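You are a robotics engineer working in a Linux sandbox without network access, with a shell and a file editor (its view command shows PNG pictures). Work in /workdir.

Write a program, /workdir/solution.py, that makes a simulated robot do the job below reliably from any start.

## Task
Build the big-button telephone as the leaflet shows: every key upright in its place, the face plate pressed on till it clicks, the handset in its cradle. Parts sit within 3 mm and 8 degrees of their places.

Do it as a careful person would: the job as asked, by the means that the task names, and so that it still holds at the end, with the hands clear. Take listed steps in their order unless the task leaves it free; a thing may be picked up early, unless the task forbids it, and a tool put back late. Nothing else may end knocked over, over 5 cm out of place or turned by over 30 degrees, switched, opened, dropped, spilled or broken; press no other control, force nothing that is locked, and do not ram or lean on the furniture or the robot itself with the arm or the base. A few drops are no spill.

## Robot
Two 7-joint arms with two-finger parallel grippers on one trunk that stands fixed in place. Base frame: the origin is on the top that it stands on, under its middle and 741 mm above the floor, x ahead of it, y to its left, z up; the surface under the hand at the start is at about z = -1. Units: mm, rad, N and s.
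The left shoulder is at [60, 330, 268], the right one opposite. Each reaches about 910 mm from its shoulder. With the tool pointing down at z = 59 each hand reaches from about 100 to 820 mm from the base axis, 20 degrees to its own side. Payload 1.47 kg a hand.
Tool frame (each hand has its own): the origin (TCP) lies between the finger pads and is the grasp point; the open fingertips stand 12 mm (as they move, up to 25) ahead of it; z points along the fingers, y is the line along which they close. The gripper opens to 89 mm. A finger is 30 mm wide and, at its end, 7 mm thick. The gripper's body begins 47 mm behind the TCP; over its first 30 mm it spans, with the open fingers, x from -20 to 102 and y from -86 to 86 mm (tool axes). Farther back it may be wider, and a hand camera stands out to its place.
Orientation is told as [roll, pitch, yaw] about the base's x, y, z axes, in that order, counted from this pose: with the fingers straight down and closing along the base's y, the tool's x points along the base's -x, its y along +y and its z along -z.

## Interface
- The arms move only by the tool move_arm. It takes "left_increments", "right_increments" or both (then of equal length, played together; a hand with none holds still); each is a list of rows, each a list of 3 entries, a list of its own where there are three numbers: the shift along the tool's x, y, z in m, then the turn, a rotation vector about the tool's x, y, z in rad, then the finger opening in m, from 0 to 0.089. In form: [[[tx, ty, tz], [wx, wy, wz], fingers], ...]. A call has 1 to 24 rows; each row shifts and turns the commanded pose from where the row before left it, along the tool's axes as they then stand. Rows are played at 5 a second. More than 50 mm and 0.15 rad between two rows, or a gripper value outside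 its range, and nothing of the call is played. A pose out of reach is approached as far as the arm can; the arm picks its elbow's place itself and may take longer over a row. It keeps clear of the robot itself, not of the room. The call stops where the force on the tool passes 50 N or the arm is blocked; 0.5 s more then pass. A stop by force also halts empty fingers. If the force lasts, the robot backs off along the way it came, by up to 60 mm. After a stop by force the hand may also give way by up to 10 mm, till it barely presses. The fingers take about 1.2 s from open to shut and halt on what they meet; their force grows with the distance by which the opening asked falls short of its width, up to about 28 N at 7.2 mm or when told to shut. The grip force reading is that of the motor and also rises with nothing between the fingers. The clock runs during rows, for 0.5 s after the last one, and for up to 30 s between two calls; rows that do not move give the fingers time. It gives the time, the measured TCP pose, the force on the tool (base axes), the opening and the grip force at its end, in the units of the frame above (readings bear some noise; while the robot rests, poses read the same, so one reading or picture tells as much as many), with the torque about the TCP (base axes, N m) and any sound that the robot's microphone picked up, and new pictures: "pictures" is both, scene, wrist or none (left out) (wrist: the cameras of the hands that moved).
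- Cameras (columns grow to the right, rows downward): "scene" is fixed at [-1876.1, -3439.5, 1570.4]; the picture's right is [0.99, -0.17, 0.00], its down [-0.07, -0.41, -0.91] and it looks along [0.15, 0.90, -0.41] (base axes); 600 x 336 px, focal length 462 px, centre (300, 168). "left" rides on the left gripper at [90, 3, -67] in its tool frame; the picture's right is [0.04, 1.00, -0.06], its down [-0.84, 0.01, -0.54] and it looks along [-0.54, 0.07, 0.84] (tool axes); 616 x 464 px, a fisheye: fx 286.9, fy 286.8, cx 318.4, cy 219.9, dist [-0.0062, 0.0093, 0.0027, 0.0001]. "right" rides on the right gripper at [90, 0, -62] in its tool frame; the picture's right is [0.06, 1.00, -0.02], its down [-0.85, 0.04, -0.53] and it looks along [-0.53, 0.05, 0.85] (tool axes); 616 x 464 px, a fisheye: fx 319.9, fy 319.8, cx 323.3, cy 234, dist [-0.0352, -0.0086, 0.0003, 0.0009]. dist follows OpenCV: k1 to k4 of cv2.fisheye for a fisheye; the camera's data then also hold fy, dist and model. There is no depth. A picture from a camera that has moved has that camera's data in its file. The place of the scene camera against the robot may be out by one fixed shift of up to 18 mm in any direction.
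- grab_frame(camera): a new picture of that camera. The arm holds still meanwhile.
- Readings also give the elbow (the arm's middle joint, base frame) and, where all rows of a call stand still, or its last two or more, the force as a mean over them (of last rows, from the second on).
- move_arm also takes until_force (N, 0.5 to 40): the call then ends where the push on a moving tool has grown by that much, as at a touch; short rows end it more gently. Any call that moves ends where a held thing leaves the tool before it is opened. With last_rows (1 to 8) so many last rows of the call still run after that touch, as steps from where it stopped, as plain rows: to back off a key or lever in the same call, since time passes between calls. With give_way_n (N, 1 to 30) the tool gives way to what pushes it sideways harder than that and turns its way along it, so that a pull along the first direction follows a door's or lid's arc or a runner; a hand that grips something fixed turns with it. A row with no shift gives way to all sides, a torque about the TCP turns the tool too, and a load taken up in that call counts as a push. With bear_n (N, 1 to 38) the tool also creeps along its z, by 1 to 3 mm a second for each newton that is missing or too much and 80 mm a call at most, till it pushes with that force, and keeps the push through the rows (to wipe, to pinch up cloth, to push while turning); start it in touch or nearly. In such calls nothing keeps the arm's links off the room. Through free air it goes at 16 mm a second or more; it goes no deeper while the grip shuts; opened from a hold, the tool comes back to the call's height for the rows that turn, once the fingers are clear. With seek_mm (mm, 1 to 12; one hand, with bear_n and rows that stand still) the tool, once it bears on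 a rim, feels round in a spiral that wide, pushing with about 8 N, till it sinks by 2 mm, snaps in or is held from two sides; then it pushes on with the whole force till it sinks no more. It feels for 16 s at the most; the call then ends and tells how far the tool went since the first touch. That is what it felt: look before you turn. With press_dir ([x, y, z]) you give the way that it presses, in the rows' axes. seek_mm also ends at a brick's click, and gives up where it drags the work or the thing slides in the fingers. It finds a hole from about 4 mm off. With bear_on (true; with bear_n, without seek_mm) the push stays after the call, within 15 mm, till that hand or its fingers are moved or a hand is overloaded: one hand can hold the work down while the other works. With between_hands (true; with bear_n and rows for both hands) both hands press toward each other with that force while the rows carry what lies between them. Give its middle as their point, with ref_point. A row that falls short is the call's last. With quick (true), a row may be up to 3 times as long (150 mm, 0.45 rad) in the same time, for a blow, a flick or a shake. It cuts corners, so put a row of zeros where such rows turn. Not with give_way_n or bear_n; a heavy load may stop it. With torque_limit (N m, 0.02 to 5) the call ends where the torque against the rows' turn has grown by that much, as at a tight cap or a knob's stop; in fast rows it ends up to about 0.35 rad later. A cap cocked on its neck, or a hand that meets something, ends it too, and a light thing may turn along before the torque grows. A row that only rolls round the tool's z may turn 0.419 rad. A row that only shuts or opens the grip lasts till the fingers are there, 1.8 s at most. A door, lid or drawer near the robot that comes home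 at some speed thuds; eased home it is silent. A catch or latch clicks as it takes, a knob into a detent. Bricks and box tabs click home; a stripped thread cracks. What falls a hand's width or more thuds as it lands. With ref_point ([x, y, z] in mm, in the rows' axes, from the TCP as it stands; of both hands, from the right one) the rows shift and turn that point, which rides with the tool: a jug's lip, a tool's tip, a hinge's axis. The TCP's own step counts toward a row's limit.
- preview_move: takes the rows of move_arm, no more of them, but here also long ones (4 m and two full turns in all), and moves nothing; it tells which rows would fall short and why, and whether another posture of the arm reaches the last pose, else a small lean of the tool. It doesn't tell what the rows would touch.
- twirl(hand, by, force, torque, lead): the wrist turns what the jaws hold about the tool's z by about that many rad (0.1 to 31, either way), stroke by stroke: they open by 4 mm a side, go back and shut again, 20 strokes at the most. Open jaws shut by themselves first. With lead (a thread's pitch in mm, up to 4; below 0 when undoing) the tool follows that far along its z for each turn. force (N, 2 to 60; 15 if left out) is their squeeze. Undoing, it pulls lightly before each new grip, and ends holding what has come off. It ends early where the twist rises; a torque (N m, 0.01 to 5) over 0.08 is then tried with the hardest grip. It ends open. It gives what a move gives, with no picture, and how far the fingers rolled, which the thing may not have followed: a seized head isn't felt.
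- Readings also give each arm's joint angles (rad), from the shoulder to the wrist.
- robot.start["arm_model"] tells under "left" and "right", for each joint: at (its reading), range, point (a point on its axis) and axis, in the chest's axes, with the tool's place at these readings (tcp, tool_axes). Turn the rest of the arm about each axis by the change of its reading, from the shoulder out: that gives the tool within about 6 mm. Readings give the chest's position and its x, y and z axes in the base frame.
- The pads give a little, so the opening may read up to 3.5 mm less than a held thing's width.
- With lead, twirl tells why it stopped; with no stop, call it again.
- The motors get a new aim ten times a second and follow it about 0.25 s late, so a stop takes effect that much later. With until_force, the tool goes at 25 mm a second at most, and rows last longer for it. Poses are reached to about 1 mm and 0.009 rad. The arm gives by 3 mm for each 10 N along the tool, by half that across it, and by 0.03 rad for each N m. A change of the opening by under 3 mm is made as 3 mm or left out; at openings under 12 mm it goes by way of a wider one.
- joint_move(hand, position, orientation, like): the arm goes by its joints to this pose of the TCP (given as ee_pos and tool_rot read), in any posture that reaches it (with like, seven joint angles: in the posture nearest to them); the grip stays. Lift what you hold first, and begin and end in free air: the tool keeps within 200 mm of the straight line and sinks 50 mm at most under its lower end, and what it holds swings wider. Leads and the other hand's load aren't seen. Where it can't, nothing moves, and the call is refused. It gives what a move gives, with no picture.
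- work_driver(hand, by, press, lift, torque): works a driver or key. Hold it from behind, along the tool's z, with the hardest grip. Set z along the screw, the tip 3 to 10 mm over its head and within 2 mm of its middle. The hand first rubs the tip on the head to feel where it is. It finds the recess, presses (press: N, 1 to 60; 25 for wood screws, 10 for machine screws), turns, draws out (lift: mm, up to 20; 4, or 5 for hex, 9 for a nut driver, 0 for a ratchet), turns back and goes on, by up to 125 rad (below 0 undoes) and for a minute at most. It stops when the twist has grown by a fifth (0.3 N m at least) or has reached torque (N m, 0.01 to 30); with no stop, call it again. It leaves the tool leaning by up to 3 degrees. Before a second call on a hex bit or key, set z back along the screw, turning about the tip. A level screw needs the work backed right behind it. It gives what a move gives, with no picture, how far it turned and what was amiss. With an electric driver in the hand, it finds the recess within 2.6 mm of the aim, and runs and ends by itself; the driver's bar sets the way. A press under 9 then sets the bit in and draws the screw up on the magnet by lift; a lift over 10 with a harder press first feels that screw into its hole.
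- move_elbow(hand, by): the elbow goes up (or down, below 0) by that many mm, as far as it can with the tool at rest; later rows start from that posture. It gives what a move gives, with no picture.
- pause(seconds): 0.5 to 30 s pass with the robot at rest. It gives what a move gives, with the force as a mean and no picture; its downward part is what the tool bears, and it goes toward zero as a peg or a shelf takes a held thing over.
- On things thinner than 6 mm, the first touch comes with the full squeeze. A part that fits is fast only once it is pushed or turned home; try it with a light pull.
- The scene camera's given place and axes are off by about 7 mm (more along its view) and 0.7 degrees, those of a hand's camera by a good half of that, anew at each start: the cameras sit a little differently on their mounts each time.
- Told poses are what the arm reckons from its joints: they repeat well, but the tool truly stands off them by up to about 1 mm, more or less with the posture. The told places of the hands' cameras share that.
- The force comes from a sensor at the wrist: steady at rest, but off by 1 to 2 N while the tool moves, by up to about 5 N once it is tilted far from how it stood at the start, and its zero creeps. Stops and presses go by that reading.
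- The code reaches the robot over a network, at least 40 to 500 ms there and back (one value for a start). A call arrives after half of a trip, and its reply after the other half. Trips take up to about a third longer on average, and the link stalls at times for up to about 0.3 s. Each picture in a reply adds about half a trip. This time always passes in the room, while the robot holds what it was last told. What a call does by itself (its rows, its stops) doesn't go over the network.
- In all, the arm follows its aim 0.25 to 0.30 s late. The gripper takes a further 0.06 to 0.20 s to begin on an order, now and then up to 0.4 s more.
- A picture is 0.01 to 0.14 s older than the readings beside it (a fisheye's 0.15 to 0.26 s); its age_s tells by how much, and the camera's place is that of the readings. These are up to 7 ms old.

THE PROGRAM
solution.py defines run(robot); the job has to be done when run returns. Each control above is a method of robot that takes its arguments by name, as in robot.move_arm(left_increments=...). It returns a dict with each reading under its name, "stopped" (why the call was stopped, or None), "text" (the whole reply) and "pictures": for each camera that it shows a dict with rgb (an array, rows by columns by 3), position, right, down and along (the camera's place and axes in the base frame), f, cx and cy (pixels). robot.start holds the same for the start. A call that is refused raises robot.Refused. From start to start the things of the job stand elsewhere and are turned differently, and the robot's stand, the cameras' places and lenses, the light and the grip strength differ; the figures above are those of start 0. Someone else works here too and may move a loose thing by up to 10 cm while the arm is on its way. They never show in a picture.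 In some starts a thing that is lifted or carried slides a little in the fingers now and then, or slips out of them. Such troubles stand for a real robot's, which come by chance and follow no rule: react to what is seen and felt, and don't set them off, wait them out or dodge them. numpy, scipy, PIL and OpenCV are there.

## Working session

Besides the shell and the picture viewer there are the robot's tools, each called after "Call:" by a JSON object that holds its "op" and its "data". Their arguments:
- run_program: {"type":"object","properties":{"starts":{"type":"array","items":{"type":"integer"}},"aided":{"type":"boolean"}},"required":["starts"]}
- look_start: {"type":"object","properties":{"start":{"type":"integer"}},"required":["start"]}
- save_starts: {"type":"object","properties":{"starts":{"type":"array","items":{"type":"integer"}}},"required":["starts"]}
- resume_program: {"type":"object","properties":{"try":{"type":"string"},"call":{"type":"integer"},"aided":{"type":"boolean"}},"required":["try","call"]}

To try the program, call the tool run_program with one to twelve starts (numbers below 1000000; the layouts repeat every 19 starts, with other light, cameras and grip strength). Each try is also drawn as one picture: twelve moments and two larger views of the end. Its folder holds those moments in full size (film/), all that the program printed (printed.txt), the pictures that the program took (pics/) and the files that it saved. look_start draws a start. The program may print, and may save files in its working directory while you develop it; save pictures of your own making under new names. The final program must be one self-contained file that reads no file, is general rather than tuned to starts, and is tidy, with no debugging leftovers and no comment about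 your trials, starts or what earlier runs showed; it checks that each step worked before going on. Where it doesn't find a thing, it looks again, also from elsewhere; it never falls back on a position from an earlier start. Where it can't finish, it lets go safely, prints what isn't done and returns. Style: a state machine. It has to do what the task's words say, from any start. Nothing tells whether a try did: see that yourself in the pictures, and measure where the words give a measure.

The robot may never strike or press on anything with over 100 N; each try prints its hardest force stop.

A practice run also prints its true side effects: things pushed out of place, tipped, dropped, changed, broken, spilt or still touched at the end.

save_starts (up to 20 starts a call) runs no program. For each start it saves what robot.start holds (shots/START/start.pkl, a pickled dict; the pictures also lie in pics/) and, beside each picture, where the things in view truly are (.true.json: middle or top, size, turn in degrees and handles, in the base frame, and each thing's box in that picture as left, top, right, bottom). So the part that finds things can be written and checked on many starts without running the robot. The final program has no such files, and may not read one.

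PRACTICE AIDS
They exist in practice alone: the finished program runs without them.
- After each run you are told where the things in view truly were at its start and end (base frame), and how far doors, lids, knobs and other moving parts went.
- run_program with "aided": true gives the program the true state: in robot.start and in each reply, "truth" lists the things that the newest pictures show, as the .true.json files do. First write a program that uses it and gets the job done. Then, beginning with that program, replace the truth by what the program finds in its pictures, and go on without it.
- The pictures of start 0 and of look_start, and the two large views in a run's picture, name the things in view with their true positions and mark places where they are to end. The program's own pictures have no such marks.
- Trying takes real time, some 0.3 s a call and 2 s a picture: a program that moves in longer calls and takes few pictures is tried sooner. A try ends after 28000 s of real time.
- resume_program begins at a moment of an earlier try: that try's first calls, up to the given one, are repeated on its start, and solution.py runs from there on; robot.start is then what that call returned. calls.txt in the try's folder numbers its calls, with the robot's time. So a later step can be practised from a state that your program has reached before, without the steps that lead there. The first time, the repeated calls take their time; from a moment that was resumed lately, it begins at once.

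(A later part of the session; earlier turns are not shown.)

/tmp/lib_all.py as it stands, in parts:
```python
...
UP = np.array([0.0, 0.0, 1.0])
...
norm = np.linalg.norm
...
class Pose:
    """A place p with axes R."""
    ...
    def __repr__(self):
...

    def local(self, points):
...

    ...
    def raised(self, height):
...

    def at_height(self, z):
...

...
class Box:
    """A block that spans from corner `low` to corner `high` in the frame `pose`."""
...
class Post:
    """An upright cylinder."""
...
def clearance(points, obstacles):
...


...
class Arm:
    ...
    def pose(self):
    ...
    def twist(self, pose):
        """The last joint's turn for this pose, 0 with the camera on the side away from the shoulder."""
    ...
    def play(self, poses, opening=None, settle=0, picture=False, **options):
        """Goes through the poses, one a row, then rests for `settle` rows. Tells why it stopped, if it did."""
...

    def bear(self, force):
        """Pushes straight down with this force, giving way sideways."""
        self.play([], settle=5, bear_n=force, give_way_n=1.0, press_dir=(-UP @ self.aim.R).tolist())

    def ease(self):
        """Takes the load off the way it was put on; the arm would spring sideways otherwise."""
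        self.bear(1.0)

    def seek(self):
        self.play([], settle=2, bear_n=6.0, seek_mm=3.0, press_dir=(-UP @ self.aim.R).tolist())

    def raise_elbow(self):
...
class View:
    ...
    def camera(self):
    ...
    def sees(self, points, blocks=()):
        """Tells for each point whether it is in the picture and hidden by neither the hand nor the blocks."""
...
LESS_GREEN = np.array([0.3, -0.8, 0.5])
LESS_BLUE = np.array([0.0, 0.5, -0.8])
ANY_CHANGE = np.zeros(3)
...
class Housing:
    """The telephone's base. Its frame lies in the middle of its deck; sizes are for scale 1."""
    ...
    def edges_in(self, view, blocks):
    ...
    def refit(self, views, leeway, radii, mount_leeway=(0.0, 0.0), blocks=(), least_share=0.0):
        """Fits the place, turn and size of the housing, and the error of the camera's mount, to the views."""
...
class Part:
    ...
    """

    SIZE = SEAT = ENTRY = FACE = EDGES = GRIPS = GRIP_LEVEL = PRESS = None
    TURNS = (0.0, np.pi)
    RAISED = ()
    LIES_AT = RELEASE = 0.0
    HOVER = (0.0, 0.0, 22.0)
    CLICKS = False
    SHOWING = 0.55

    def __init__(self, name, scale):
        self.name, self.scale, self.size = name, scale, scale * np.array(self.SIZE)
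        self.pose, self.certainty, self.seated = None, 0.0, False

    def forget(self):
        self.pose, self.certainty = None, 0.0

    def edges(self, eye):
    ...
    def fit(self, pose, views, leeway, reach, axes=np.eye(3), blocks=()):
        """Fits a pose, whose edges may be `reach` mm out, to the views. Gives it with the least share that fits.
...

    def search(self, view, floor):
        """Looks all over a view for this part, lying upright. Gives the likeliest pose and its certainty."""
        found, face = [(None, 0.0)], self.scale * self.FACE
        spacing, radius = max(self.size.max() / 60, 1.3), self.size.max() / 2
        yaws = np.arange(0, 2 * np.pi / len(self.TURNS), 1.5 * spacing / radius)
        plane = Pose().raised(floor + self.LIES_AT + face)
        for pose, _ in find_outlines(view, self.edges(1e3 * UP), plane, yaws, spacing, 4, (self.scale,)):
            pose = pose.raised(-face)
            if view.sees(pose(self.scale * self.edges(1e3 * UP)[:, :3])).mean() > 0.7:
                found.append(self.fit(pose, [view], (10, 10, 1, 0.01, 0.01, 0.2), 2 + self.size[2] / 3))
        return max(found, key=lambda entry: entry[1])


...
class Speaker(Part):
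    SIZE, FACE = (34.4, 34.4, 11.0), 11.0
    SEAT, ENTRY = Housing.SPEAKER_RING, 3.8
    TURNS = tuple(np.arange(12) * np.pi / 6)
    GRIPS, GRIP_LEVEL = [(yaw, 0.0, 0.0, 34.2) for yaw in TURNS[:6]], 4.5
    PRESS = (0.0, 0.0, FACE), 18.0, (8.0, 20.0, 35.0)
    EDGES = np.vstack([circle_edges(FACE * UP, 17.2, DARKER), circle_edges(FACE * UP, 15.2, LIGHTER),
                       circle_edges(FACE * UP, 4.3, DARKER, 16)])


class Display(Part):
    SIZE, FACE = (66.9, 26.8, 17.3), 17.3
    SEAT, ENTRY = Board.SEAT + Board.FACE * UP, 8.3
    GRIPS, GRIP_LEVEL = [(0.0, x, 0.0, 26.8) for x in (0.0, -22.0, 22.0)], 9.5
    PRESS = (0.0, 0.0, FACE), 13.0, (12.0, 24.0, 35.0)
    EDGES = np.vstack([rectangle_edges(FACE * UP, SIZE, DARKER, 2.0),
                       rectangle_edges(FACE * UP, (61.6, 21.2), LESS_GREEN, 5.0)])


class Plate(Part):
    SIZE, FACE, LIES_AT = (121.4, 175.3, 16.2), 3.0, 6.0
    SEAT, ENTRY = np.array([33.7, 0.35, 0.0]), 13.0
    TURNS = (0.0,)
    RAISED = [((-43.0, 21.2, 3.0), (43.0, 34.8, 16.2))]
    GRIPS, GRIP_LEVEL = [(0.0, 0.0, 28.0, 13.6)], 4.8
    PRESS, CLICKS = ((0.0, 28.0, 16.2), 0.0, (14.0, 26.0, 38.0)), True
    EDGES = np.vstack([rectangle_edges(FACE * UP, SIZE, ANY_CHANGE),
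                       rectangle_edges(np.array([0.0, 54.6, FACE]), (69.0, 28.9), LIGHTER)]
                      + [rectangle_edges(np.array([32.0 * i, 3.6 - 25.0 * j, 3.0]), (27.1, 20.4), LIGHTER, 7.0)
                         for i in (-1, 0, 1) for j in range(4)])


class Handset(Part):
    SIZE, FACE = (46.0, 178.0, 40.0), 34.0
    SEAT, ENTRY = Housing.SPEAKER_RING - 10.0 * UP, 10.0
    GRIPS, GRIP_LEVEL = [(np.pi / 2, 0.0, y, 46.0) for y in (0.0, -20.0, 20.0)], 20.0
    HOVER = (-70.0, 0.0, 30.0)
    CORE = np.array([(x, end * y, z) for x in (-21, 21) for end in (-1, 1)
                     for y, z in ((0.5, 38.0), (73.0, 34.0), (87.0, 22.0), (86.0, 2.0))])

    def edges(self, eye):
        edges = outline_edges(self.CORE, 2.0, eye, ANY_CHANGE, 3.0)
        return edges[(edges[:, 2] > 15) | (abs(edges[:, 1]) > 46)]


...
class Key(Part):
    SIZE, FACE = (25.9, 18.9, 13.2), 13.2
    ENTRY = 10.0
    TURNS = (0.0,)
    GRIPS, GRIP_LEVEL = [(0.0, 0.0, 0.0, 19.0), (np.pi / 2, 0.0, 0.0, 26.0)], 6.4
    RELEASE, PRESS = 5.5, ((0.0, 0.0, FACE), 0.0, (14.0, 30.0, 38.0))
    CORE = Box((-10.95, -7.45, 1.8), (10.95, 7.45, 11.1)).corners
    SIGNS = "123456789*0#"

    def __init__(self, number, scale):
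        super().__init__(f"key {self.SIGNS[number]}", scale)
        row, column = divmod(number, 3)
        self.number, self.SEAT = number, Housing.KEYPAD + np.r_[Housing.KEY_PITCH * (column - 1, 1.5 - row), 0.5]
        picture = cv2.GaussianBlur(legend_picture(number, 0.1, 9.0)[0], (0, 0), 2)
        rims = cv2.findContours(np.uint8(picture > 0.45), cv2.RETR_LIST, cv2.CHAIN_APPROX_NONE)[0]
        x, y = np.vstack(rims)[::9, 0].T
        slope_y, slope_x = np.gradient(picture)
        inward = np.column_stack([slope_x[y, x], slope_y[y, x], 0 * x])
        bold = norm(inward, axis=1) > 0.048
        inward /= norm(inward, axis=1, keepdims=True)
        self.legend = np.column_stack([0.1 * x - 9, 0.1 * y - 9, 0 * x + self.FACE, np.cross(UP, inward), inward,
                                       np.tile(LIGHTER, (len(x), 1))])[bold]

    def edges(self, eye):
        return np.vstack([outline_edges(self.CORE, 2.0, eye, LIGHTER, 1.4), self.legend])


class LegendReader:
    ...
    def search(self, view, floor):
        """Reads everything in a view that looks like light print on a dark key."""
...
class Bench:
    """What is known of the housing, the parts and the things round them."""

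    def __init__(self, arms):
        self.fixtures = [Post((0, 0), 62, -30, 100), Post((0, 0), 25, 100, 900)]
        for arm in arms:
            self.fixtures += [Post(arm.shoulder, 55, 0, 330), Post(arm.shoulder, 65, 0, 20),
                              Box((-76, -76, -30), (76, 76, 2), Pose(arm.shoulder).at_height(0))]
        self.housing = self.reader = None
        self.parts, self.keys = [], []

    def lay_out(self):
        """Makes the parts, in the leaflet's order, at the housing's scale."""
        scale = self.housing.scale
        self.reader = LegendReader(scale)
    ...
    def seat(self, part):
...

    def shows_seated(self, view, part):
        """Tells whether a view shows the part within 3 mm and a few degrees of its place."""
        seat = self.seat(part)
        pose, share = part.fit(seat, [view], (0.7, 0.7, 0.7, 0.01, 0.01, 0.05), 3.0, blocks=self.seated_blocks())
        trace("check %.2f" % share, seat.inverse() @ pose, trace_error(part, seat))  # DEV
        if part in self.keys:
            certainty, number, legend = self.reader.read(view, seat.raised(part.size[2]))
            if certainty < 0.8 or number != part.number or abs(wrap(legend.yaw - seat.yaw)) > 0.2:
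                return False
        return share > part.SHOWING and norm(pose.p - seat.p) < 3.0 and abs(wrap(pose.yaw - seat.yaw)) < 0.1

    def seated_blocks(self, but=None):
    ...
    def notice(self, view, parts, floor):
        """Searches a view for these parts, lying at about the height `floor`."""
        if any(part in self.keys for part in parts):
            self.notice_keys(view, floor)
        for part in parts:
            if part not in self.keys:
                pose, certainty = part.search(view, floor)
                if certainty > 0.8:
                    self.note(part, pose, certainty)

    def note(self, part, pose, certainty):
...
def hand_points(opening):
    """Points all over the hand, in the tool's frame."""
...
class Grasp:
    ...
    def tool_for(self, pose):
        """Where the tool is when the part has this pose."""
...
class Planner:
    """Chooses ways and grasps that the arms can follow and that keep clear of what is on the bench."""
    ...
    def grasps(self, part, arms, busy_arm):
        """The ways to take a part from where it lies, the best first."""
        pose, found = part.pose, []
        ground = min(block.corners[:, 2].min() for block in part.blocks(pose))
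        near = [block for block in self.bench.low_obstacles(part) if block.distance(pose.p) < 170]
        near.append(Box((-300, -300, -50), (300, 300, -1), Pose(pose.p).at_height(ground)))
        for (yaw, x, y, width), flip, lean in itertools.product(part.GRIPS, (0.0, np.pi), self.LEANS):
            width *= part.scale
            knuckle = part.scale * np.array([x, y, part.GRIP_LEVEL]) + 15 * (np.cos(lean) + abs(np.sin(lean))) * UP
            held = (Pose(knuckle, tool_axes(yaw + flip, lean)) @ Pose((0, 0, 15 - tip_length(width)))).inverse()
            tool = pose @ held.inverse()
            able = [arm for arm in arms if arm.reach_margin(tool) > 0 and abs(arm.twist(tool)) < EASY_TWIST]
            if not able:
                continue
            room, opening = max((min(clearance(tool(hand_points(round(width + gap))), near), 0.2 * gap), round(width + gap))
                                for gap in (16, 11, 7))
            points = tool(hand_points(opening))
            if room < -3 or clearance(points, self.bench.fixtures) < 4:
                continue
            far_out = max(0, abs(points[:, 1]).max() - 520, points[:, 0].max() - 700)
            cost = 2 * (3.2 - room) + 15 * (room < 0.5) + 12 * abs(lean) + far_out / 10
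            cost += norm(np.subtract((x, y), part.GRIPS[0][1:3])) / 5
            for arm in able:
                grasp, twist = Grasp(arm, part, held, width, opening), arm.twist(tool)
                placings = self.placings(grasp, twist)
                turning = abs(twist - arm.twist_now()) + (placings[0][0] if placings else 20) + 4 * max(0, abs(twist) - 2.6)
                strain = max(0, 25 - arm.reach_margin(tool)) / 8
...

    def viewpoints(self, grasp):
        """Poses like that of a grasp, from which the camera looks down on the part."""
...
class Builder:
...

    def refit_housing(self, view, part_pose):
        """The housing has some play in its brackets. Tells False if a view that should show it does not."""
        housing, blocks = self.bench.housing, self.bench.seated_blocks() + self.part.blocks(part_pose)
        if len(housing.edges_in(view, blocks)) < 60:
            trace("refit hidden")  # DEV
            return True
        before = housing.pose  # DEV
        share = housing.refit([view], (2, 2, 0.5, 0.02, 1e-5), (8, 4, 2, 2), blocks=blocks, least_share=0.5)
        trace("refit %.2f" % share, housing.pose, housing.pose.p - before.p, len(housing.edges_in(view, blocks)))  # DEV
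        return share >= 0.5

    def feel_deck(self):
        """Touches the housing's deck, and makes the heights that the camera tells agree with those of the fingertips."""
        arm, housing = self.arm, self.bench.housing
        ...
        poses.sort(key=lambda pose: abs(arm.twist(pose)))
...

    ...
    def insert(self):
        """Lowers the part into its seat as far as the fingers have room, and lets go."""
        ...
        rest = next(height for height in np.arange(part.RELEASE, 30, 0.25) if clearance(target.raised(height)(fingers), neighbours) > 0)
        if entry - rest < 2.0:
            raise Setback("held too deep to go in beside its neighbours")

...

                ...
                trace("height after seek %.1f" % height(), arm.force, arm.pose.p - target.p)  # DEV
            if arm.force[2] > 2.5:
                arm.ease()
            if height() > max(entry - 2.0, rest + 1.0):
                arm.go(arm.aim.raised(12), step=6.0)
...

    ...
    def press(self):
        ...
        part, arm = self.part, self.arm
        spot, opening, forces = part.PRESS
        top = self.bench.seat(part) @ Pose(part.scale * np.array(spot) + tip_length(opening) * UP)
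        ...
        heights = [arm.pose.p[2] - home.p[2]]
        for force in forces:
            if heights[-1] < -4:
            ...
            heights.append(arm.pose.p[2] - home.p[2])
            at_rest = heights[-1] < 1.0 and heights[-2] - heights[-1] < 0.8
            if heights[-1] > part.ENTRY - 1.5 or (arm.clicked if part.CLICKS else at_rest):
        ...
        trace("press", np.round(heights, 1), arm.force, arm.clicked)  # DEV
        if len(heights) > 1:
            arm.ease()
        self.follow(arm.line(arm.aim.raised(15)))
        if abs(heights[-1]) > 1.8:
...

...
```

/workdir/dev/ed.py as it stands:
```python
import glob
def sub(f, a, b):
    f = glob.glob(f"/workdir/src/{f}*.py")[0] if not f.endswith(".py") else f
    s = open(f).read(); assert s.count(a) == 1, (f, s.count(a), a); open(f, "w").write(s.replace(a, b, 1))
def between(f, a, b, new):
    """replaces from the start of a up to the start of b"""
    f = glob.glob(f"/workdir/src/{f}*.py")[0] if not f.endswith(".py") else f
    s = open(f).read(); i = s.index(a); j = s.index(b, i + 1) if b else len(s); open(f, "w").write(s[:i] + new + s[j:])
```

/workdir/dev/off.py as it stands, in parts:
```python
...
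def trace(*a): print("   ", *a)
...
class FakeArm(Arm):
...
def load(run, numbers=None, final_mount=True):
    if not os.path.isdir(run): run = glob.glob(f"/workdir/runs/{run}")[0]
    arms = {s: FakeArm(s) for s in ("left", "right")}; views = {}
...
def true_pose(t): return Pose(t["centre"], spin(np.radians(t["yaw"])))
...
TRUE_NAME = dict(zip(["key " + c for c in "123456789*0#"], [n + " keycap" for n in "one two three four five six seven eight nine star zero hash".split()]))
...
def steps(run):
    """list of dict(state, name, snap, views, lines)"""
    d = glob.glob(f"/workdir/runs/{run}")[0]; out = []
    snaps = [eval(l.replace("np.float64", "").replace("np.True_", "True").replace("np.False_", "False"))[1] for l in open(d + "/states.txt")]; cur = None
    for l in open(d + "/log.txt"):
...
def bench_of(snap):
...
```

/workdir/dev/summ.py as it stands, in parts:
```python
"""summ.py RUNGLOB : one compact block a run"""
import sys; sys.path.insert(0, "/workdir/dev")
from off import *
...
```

```bash
cd /workdir && PYTHONPATH=dev python3 - <<'EOF'
from ed import *
sub("45", "self.fit(pose, [view], (10, 10, 1, 0.01, 0.01, 0.2), 2 + self.size[2] / 3)", "self.fit(pose, [view], (10, 10, 4, 0.06, 0.06, 0.2), 3 + self.size[2] / 3)")
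sub("45", "Housing.SPEAKER_RING - 10.0 * UP, 10.0", "Housing.SPEAKER_RING - 7.7 * UP, 7.7")
EOF
cat > dev/t_find.py <<'EOF'
import sys; sys.path.insert(0, "/workdir/dev")
import off; from off import *
from multiprocessing import Pool
off.trace = lambda *a: None
cv2.setNumThreads(1)
def one(d):
    run = os.path.basename(d); S = steps(run); B, _ = bench_of(S[0]["snap"]); out = []
    ns = [0, 4] + [n for s in S if s["state"] == "search" for n in s["views"]][:int(sys.argv[2])]
    for n, v in load(run, ns).items():
        for p in B.parts:
            if p in B.keys or not re.match(sys.argv[3], p.name): continue
            t = v.truth.get(TRUE_NAME[p.name])
            if not t: continue
            P, c = p.search(v, B.housing.floor); T = true_pose(t).raised(-p.size[2] / 2)
            vis = v.sees(T(p.scale * p.edges(1e3 * UP)[:, :3])).mean() > .9 and norm((T.p - v.camera.p)[:2]) < .9 * v.camera.p[2] and norm(T.p - B.seat(p).p) > 10
            hit = P is not None and norm((P.p - T.p)[:2]) < 15
            if vis: out.append((p.name, "true", round(c * hit, 2), run[4:], n))
            if P is not None and not hit: out.append((p.name, "false", round(c, 2), run[4:], n, *B.housing.pose.local(P.p).round().tolist()))
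    return out
R = sum(Pool(2).map(one, sorted(glob.glob("/workdir/runs/" + sys.argv[1]))), [])
for name in sorted({r[0] for r in R}):
    t = sorted(r[2:] for r in R if r[:2] == (name, "true")); f = sorted((r[2:] for r in R if r[:2] == (name, "false")), reverse=True)
    fmt = lambda L: "; ".join(" ".join(map(str, x)) for x in L)
    print(name, len(t), "true quartiles", np.percentile([x[0] for x in t], (10, 25, 50)) if t else "", "worst", fmt(t[:6])); print("   false", fmt(f[:5]))
EOF
time OMP_NUM_THREADS=1 python3 dev/t_find.py '01[23]*' 9 .
```

```text
circuit board 16 true quartiles [0.88 0.89 0.9 ] worst 0.87 start18 4; 0.87 start4 4; 0.88 start17 4; 0.88 start2 0; 0.89 start15 4; 0.89 start18 0
   false 0.82 start15 14 16.0 48.0 -24.0; 0.62 start5 82 272.0 -32.0 -7.0; 0.59 start15 82 -329.0 -2.0 -9.0; 0.54 start6 14 -209.0 46.0 -13.0; 0.53 start17 16 -343.0 19.0 -11.0
display 22 true quartiles [0.   0.85 0.94] worst 0.0 start17 9; 0.0 start17 12; 0.0 start6 4; 0.0 start8 4; 0.75 start4 16; 0.84 start2 4
   false 0.9 start9 0 203.0 136.0 -23.0; 0.9 start6 10 233.0 137.0 -21.0; 0.89 start17 12 241.0 138.0 -25.0; 0.88 start5 0 217.0 144.0 -24.0; 0.88 start17 9 236.0 134.0 -24.0
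face plate 10 true quartiles [0.86 0.99 1.  ] worst 0.0 start9 80; 0.96 start8 0; 0.99 start15 20; 0.99 start2 20; 1.0 start17 16; 1.0 start5 0
   false 0.96 start5 82 268.0 24.0 -22.0; 0.68 start5 57 -211.0 6.0 -16.0; 0.65 start4 24 -197.0 7.0 -14.0; 0.53 start9 78 33.0 0.0 2.0; 0.52 start5 17 34.0 -11.0 -19.0
handset 17 true quartiles [0.56 0.97 0.98] worst 0.0 start5 0; 0.0 start9 0; 0.93 start18 0; 0.95 start9 81; 0.97 start9 80; 0.98 start15 82
   false 0.86 start6 4 -73.0 -3.0 -17.0; 0.85 start2 15 660.0 13.0 -28.0; 0.82 start4 18 6.0 -103.0 -26.0; 0.81 start8 22 8.0 70.0 -10.0; 0.81 start8 19 8.0 69.0 -9.0
speaker 13 true quartiles [0.68 0.89 1.  ] worst 0.61 start4 0; 0.64 start9 0; 0.82 start8 0; 0.89 start17 0; 0.94 start5 0; 1.0 start17 17
   false 0.64 start5 56 -74.0 17.0 -17.0; 0.59 start8 18 -83.0 -11.0 -16.0; 0.57 start8 20 -84.0 -7.0 -17.0; 0.55 start8 23 -79.0 -7.0 -16.0; 0.55 start4 25 -80.0 -6.0 -15.0
real	2m18.993s
user	4m21.698s
sys	0m1.382s
```

```bash
cd /workdir && PYTHONPATH=dev python3 - <<'EOF'
from ed import *
# pushing in steps
between("20", "    def bear(self, force):", "    def seek(self):", '''    def bear(self, force):
        """Pushes straight down with this force, giving way sideways."""
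        self.play([], settle=4, bear_n=force, give_way_n=1.0, press_dir=(-UP @ self.aim.R).tolist())

    def ease(self):
        """Takes a push off step by step; let go at once, the bent arm would spring sideways."""
        for force in (26.0, 18.0, 11.0, 5.0, 1.0):
            if self.force[2] > 1.2 * force + 1.5:
                self.bear(force)

''')
sub("45", "18.0, (8.0, 20.0, 35.0)", "18.0")
sub("45", "13.0, (12.0, 24.0, 35.0)", "13.0")
sub("45", "0.0, (14.0, 26.0, 38.0)), True", "0.0), True")
sub("45", "0.0, (14.0, 30.0, 38.0))", "0.0)")
sub("70", "spot, opening, forces = part.PRESS", "spot, opening = part.PRESS")
sub("70", "for force in forces:", "for force in (10.0, 18.0, 26.0, 33.0, 38.0):")
sub("70", "heights[-1] < 1.0 and heights[-2] - heights[-1] < 0.8", "heights[-1] < 1.2 and heights[-2] - heights[-1] < 0.6")
sub("70", '''        if len(heights) > 1:
            arm.ease()
''', "        arm.ease()\n")
sub("70", '''            if arm.force[2] > 2.5:
                arm.ease()
''', "            arm.ease()\n")
sub("45", "(np.pi / 2, 0.0, 0.0, 26.0)], 6.4", "(np.pi / 2, 0.0, 0.0, 26.0)], 7.1")
sub("45", "1.5 - row), 0.5]", "1.5 - row), 0.8]")
sub("45", "ENTRY = 10.0", "ENTRY = 9.8")
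sub("70", "if entry - rest < 2.0:", "if entry - rest < 1.2:")
# mast
sub("50", '''        self.fixtures = [Post((0, 0), 62, -30, 100), Post((0, 0), 25, 100, 900)]
''', '''        self.fixtures = list(self.ROBOT_MAST)
''')
sub("50", '''round them."""

''', '''round them."""

    ROBOT_MAST = (Post((0, 0), 56, -30, 42), Box((-40, -40, 42), (40, 40, 86)), Box((-125, -27, 86), (74, 27, 108)),
                  Box((-150, -17, 108), (17, 17, 900)), Post((-88, 0), 36, 86, 125))

''')
sub("60", '''            points = tool(hand_points(opening))
            if room < -3 or clearance(points, self.bench.fixtures) < 4:''', '''            points = np.vstack([tool.raised(height)(hand_points(opening)) for height in (0, 20, 40, 60)])
            if room < -3 or clearance(points, self.bench.fixtures) < 5:''')
# display colours
sub("30", "LESS_BLUE = ", "MORE_BLUE = np.array([-0.2, -0.2, 0.9])\nLESS_BLUE = ")
sub("45", "(61.6, 21.2), LESS_GREEN, 5.0)", "(61.6, 21.2), MORE_BLUE, 2.5)")
# only poses that can be
sub("45", "    def search(self, view, floor):\n        \"\"\"Looks all over a view for this part, lying upright. Gives the likeliest pose and its certainty.\"\"\"\n        found, face = [(None, 0.0)], self.scale * self.FACE",
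          "    def search(self, view, floor):\n        \"\"\"Looks all over a view for this part, lying upright. Gives (pose, certainty), the likeliest first.\"\"\"\n        found, face = [], self.scale * self.FACE")
sub("45", "        return max(found, key=lambda entry: entry[1])\n", "        return sorted(found, key=lambda entry: -entry[1])\n")
sub("50", '''                pose, certainty = part.search(view, floor)
                if certainty > 0.8:
                    self.note(part, pose, certainty)
''', '''                for pose, certainty in part.search(view, floor):
                    if certainty > part.CERTAIN and not self.is_buried(part, pose):
                        self.note(part, pose, certainty)
                        break
''')
sub("45", "    SHOWING = 0.55\n", "    CERTAIN, SHOWING = 0.8, 0.55\n")
sub("45", "    HOVER = (-70.0, 0.0, 30.0)\n", "    HOVER, CERTAIN = (-70.0, 0.0, 30.0), 0.87\n")
sub("50", '''    def shows_seated(self''', '''    def is_buried(self, part, pose):
        """Tells whether a pose would put the part into the housing's body, or under the table's top."""
        x, y, z = self.housing.pose.local(pose.p) / self.housing.scale
        if abs(x) < Housing.SIZE[0] / 2 + 5 and abs(y) < Housing.SIZE[1] / 2 + 5:
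            return z < -12 or (z < -5 and part.size.max() > 50 and norm(pose.p - self.seat(part).p) > 12)
        return z < -Housing.SIZE[2] - 18

    def shows_seated(self''')
# housing refit
between("70", "    def refit_housing(self", "    def feel_deck(self):", '''    def refit_housing(self, view, part_pose):
        """The housing has some play in its brackets. Tells False if a view that should show it does not."""
        housing, blocks = self.bench.housing, self.bench.seated_blocks() + self.part.blocks(part_pose)
        if np.sum(housing.edges_in(view, blocks)[:, 2] >= 0) < 40:
            trace("refit hidden")  # DEV
            return True
        before = housing.pose
        share = housing.refit([view], (2, 2, 0.5, 0.02, 1e-5), (8, 4, 2, 2), blocks=blocks, least_share=0.5)
        trace("refit %.2f" % share, housing.pose, housing.pose.p - before.p, len(housing.edges_in(view, blocks)))  # DEV
        housing.pose = housing.pose.at_height(before.p[2])
        return share >= 0.5

''')
EOF
time OMP_NUM_THREADS=1 python3 dev/t_find.py '01[23]*' 9 disp; python3 dev/t_chk.py '013_start[49]' | grep -o "disp:[^ ]*"
cat > dev/t_plan.py <<'EOF'
"""grasps for every part at its true start pose"""
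import sys; sys.path.insert(0, "/workdir/dev")
from off import *
for run in sys.argv[1:]:
    S = steps(run); B, _ = bench_of(S[0]["snap"]); T = pickle.load(open(f"/workdir/runs/{run}/w008.pkl", "rb"))["truth"]
    T = {**pickle.load(open(f"/workdir/runs/{run}/end.pkl", "rb"))["truth"], **T}
    arms = [FakeArm("left"), FakeArm("right")]
    for a, s in zip(arms, S[0]["snap"]["arms"]): a.twist_now = lambda: 0.0; a.camera_in_tool = Pose(*s[3])
    for p in B.parts: p.pose = true_pose(T[TRUE_NAME[p.name]]).raised(-p.size[2] / 2)
    P = Planner(B)
    for p in B.parts:
        G = P.grasps(p, arms, arms[0])
        if not G or G[0].lean > .1: print(run, p.name, p.pose, [(g.arm.side[0], round(g.lean * np.sign(g.tool_for(p.pose).R[2, 0]), 2), int(np.degrees(g.arm.twist(g.tool_for(p.pose)))), len(list(P.viewpoints(g)))) for g in G[:8]].__repr__().replace("np.float64", ""))
        p.seated = True
EOF
python3 dev/t_plan.py 013_start8 013_start17 012_start5 012_start18 013_start6
```

```text
disp:.90
disp:0.87/1.4
disp:.73
disp:0.84/1.5
013_start8 key 9 (82.0, -44.0, -1.4) yaw 111.0 tilt 0.0 [('l', (-0.35), 14, 1), ('l', (-0.5), 13, 0)]
013_start17 key 2 (356.0, -27.0, 3.3) yaw -141.0 tilt 0.0 [('l', (-0.18), -84, 3), ('l', (0.18), 95, 3), ('l', (-0.18), 0, 3), ('r', (0.18), -7, 3), ('l', (-0.35), -79, 3), ('l', (0.35), 100, 3), ('r', (0.18), 89, 3), ('r', (-0.18), -90, 3)]
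013_start17 key 9 (78.0, 32.0, -4.7) yaw 78.0 tilt 0.0 []
012_start5 key 1 (459.0, 37.0, -0.8) yaw -66.0 tilt 0.0 [('l', (-0.18), 55, 3), ('l', (0.18), -124, 3), ('r', (-0.18), -17, 3), ('l', (-0.18), -27, 3), ('l', (0.35), 69, 3), ('l', (0.35), -127, 3), ('l', (-0.35), -110, 3), ('r', (0.18), 162, 3)]
012_start5 key 9 (60.0, 81.0, -8.8) yaw -158.0 tilt 0.0 [('r', (-0.5), 16, 1), ('r', (-0.5), -53, 1), ('l', (-0.5), 82, 1), ('l', (0.5), -97, 3), ('l', (0.7), -107, 3), ('r', (0.5), 126, 3), ('r', (0.7), 129, 3)]
012_start18 key * (395.0, 162.0, 5.5) yaw 134.0 tilt 0.0 [('r', (-0.18), -97, 3), ('l', (-0.18), 64, 3), ('l', (0.18), -115, 3), ('r', (0.18), 82, 3), ('r', (-0.18), -10, 3), ('r', (-0.35), -93, 3), ('l', (0.5), -28, 3), ('r', (0.18), 169, 3)]
013_start6 key # (136.0, -272.0, -8.5) yaw -99.0 tilt 0.0 []multiprocessing.pool.RemoteTraceback: 
"""
Traceback (most recent call last):
  File "/workdir/dev/t_find.py", line 14, in one
    P, c = p.search(v, B.housing.floor); T = true_pose(t).raised(-p.size[2] / 2)
    ^^^^
ValueError: too many values to unpack (expected 2)
"""

The above exception was the direct cause of the following exception:

Traceback (most recent call last):
  File "/workdir/dev/t_find.py", line 20, in <module>
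    R = sum(Pool(2).map(one, sorted(glob.glob("/workdir/runs/" + sys.argv[1]))), [])
            ~~~~~~~~~~~^^^^^^^^^^^^^^^^^^^^^^^^^^^^^^^^^^^^^^^^^^^^^^^^^^^^^^^^
ValueError: too many values to unpack (expected 2)

real	0m7.400s
user	0m11.684s
sys	0m0.306s
```

```bash
cd /workdir && wc -l src/* && cat src/10_geometry* src/20_arm*
```

```text
  141 src/10_geometry.py
  177 src/20_arm.py
  210 src/30_vision.py
   69 src/40_housing.py
  267 src/45_parts.py
  120 src/50_bench.py
  175 src/60_pilot.py
  381 src/70_machine.py
 1540 total
"""Builds the big-button telephone with two arms and their hand cameras.

Lengths are in mm, angles in rad and forces in N. Every part has a frame whose x
points to the right of the finished telephone, y to its far end and z up.
"""
import collections
import enum
import functools
import itertools
import re

import cv2
import numpy as np
from scipy.spatial.transform import Rotation


# --------------------------------------------------------------------------- geometry

UP = np.array([0.0, 0.0, 1.0])
FINGERS_DOWN = np.diag([-1.0, 1.0, -1.0])
norm = np.linalg.norm


def turn(vector):
    return Rotation.from_rotvec(vector).as_matrix()


def turn_vector(matrix):
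    return Rotation.from_matrix(matrix).as_rotvec()


def spin(angle):
    c, s = np.cos(angle), np.sin(angle)
    return np.array([[c, -s, 0.0], [s, c, 0.0], [0.0, 0.0, 1.0]])


def wrap(angle):
    return (angle + np.pi) % (2 * np.pi) - np.pi


def lean_and_yaw(matrix):
    """Splits a rotation into a spin about the vertical and the lean that follows it."""
    axis = np.array([-matrix[1, 2], matrix[0, 2], 0.0])
    lean = axis / max(norm(axis), 1e-9) * np.arctan2(norm(axis), matrix[2, 2])
    level = turn(-lean) @ matrix
    return lean, np.arctan2(level[1, 0], level[0, 0])


class Pose:
    """A place p with axes R."""

    def __init__(self, p=(0.0, 0.0, 0.0), R=np.eye(3)):
        self.p, self.R = np.array(p, float), np.array(R, float)

    def __matmul__(self, other):
        return Pose(self.p + self.R @ other.p, self.R @ other.R)

    def __call__(self, points):
        return np.asarray(points) @ self.R.T + self.p

    def __repr__(self):
        x, y, z = self.p
        return f"({x:.1f}, {y:.1f}, {z:.1f}) yaw {np.degrees(self.yaw):.1f} tilt {np.degrees(self.tilt):.1f}"

    def local(self, points):
        return (np.asarray(points) - self.p) @ self.R

    def inverse(self):
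        return Pose(-self.p @ self.R, self.R.T)

    def moved(self, shift, rotation=(0.0, 0.0, 0.0)):
        """Shifted, and turned about its own origin, along the outer axes."""
        return Pose(self.p + shift, turn(rotation) @ self.R)

    def raised(self, height):
        return Pose(self.p + height * UP, self.R)

    def at_height(self, z):
        return self.raised(z - self.p[2])

    @property
    def yaw(self):
        return lean_and_yaw(self.R)[1]

    @property
    def tilt(self):
        return np.arccos(np.clip(self.R[2, 2], -1, 1))


class Box:
    """A block that spans from corner `low` to corner `high` in the frame `pose`."""

    def __init__(self, low, high, pose=Pose()):
        low, high = np.array(low, float), np.array(high, float)
        self.pose, self.half = pose @ Pose((low + high) / 2), abs(high - low) / 2

    def placed(self, pose):
        return Box(-self.half, self.half, pose @ self.pose)

    def distance(self, points):
        """Distance to the surface, below zero inside."""
        excess = abs(self.pose.local(points)) - self.half
        return norm(np.maximum(excess, 0), axis=-1) + np.minimum(excess.max(-1), 0)

    @property
    def corners(self):
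        return self.pose(self.half * list(itertools.product((-1, 1), repeat=3)))

    def surface(self, spacing):
        axes = [np.linspace(-h, h, int(np.ceil(2 * h / spacing)) + 1) for h in self.half]
        grid = np.stack(np.meshgrid(*axes), -1).reshape(-1, 3)
        return self.pose(grid[(abs(grid) > self.half - 1e-6).any(1)])

    def hides(self, eye, points, margin=0.0):
        """Tells for each point whether the block stands between it and the eye."""
        origin = self.pose.local(eye)
        ray = self.pose.local(points) - origin + 1e-9
        a, b = (-self.half - margin - origin) / ray, (self.half + margin - origin) / ray
        enters, leaves = np.minimum(a, b).max(-1), np.maximum(a, b).min(-1)
        return (enters < leaves) & (enters < 1) & (leaves > 0)


class Post:
    """An upright cylinder."""

    def __init__(self, centre, radius, bottom, top):
        self.centre, self.radius, self.bottom, self.top = np.array(centre[:2], float), radius, bottom, top

    def distance(self, points):
        aside = norm(points[..., :2] - self.centre, axis=-1) - self.radius
        beyond = np.maximum(self.bottom - points[..., 2], points[..., 2] - self.top)
        return np.hypot(np.maximum(aside, 0), np.maximum(beyond, 0)) + np.minimum(np.maximum(aside, beyond), 0)


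def clearance(points, obstacles):
    return min((obstacle.distance(points).min() for obstacle in obstacles), default=np.inf)


class Setback(Exception):
    """A step did not work out; the state machine decides how to go on."""


# --------------------------------------------------------------------------- arms

WIDE_OPEN = 89.0
ROWS_A_CALL = 24
TWIST_LIMIT, EASY_TWIST = np.radians(186), np.radians(172)
WRIST_REACH = (150.0, 640.0)


def tip_length(opening):
    """How far the fingertips stand ahead of the TCP; they swing on 55 mm links."""
    return np.sqrt(55.0 ** 2 - (opening / 2 - 9.0) ** 2) - 30.3


def finger_blocks(opening):
    tip, inner = tip_length(opening), opening / 2
    return [block for side in (1, -1) for block in (
        Box((-15, side * inner, tip - 46), (15, side * (inner + 7), tip)),
        Box((-8, side * inner, tip - 46), (8, side * (inner + 16), tip - 16)))]


def hand_blocks(opening):
    """The finger links, the gripper's body, the wrist and the camera."""
    tip, inner = tip_length(opening), opening / 2
    links = [block for side in (1, -1) for block in (
        Box((-16, side * inner, -50), (18, side * (inner + 26), tip - 32)),
        Box((-16, side * 10, -70), (18, side * (inner / 2 + 64), tip - 52)))]
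    return links + [Box((-28, -60, -150), (28, 60, -47)), Box((-42, -42, -290), (42, 42, -150)),
                    Box((70, -18, -95), (106, 18, -47))]


class Arm:
    """One arm: keeps track of its commanded pose and turns poses into rows."""

    def __init__(self, robot, side):
        self.robot, self.side = robot, side
        self.outward = 1 if side == "left" else -1
        self.shoulder = np.add(robot.start["chest position"], robot.start["arm_model"][side]["point"][1])
        self.reply = robot.start
        self.aim = self.pose
        self.opening = min(self.width + 0.2, WIDE_OPEN)
        self.mount_error = Pose()
        self.clicked = False
        self.camera_in_tool = self.pose.inverse() @ View(self).camera

    def reading(self, name):
        return np.array(self.reply[f"{self.side}_{name}"], float)

    @property
    def pose(self):
        axes = Rotation.from_euler("xyz", self.reading("tool_rot")).as_matrix() @ FINGERS_DOWN
        return Pose(self.reading("ee_pos"), axes)

    @property
    def width(self):
        return float(self.reading("gripper_width"))

    @property
    def force(self):
        return self.reading("contact_force")

    def wrist(self, pose):
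        return pose((0.0, 0.0, -247.0))

    def heading(self, pose):
        x, y, _ = self.wrist(pose) - self.shoulder
        return np.arctan2(y, x)

    def reach_margin(self, pose):
        """How far the wrist joint is from the nearest and the farthest that it can go."""
        span = pose.R.T @ (self.wrist(pose) - self.shoulder)
        distance = np.hypot(norm(span[:2]) - 76.0, span[2])
        return min(distance - WRIST_REACH[0], WRIST_REACH[1] - distance)

    def twist(self, pose):
        """The last joint's turn for this pose, 0 with the camera on the side away from the shoulder."""
        return wrap(lean_and_yaw(pose.R @ FINGERS_DOWN)[1] - self.heading(pose) + np.pi)

    def twist_now(self):
        joint = self.outward * self.reading("joint angles")[6]
        return joint + wrap(self.twist(self.aim) - joint)

    def twist_after(self, twist, pose):
        """The twist at `pose`, reached the short way round if the last joint allows it."""
        nearest = twist + wrap(self.twist(pose) - twist)
        return nearest if abs(nearest) <= TWIST_LIMIT else self.twist(pose)

    def rows(self, poses):
        rows = []
        for before, after in zip([self.aim] + poses, poses):
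            step = before.inverse() @ after
            rows.append([(step.p / 1000).tolist(), turn_vector(step.R).tolist(), self.opening / 1000])
        return rows

    def can_follow(self, poses):
        """Asks the robot whether the arm would get through these poses."""
        picked = np.unique(np.linspace(0, len(poses) - 1, ROWS_A_CALL).round().astype(int))
        try:
            reply = self.robot.preview_move(**{f"{self.side}_increments": self.rows([poses[i] for i in picked])})
        except self.robot.Refused:
            return False
        trace("preview", reply["text"]) if "fall short" in reply["text"] else None  # DEV
        return "fall short" not in reply["text"]

    def play(self, poses, opening=None, settle=0, picture=False, **options):
        """Goes through the poses, one a row, then rests for `settle` rows. Tells why it stopped, if it did."""
        if opening is not None:
            self.opening = float(np.clip(opening, 0, WIDE_OPEN))
        poses = list(poses) or [self.aim]
        poses += [poses[-1]] * max(settle, 3 * picture)
        while poses:
            now, poses = poses[:ROWS_A_CALL], poses[ROWS_A_CALL:]
            if picture and not poses:
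                options["pictures"] = "wrist"
            self.reply = self.robot.move_arm(**{f"{self.side}_increments": self.rows(now)}, **options)
            trace_move(self, now, options)  # DEV
            self.clicked |= bool(re.search("heard:.*(snap|click)", self.reply["text"]))
            if self.reply["stopped"] or "bear_n" in options or "give_way_n" in options:
                self.aim = self.pose
                return self.reply["stopped"]
            self.aim = now[-1]
        return None

    def trust_readings(self):
        """In free air the commanded pose lies within the arm's resolution of the measured one."""
        pose = self.pose
        shift = np.clip(0.8 * (self.aim.p - pose.p), -0.7, 0.7)
        rotation = np.clip(0.9 * turn_vector(self.aim.R @ pose.R.T), -0.007, 0.007)
        self.aim = pose.moved(shift, rotation)

    def correction(self, target):
        """The aim that takes up what the tool is off a target by more than the arm's resolution, or None."""
        shift, rotation = (target.p - self.pose.p) * (1, 1, 0), turn_vector(target.R @ self.pose.R.T)
        shift, rotation = shift * (abs(shift) > 0.6), rotation * (abs(rotation) > 0.0055)
        return self.aim.moved(shift, rotation) if shift.any() or rotation.any() else None

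    def line(self, *targets, step=30.0):
        """Poses along straight lines from the commanded pose through the targets."""
        poses = []
        for start, end in zip((self.aim,) + targets, targets):
            shift, rotation = end.p - start.p, turn_vector(end.R @ start.R.T)
            count = int(np.ceil(max(norm(shift) / step, norm(rotation) / 0.145) - 1e-4))
            poses += [start.moved(shift * k / count, rotation * k / count) for k in range(1, count + 1)]
        return poses or [self.aim]

    def go(self, *targets, step=30.0, **options):
        return self.play(self.line(*targets, step=step), **options)

    def grip(self, opening):
        self.play([], opening=opening)

    def bear(self, force):
        """Pushes straight down with this force, giving way sideways."""
        self.play([], settle=4, bear_n=force, give_way_n=1.0, press_dir=(-UP @ self.aim.R).tolist())

    def ease(self):
        """Takes a push off step by step; let go at once, the bent arm would spring sideways."""
        for force in (26.0, 18.0, 11.0, 5.0, 1.0):
            if self.force[2] > 1.2 * force + 1.5:
                self.bear(force)

    def seek(self):
        self.play([], settle=2, bear_n=6.0, seek_mm=3.0, press_dir=(-UP @ self.aim.R).tolist())

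    def raise_elbow(self):
        """Undoes the sideways swing that the elbow takes on near the last joint's limit."""
        if abs(self.reading("joint angles")[4]) > 0.7 and abs(self.reading("joint angles")[2]) > 0.9:
            self.reply = self.robot.move_elbow(hand=self.side, by=300)
            trace_move(self, [self.aim], {"elbow": 1})  # DEV

    def look(self):
        """The newest picture of this hand's camera, taken now unless the last move brought one."""
        if self.side not in self.reply["pictures"]:
            self.reply = {**self.reply, "pictures": self.robot.grab_frame(camera=self.side)["pictures"]}
        return trace_view(View(self))  # DEV
        return View(self)
```

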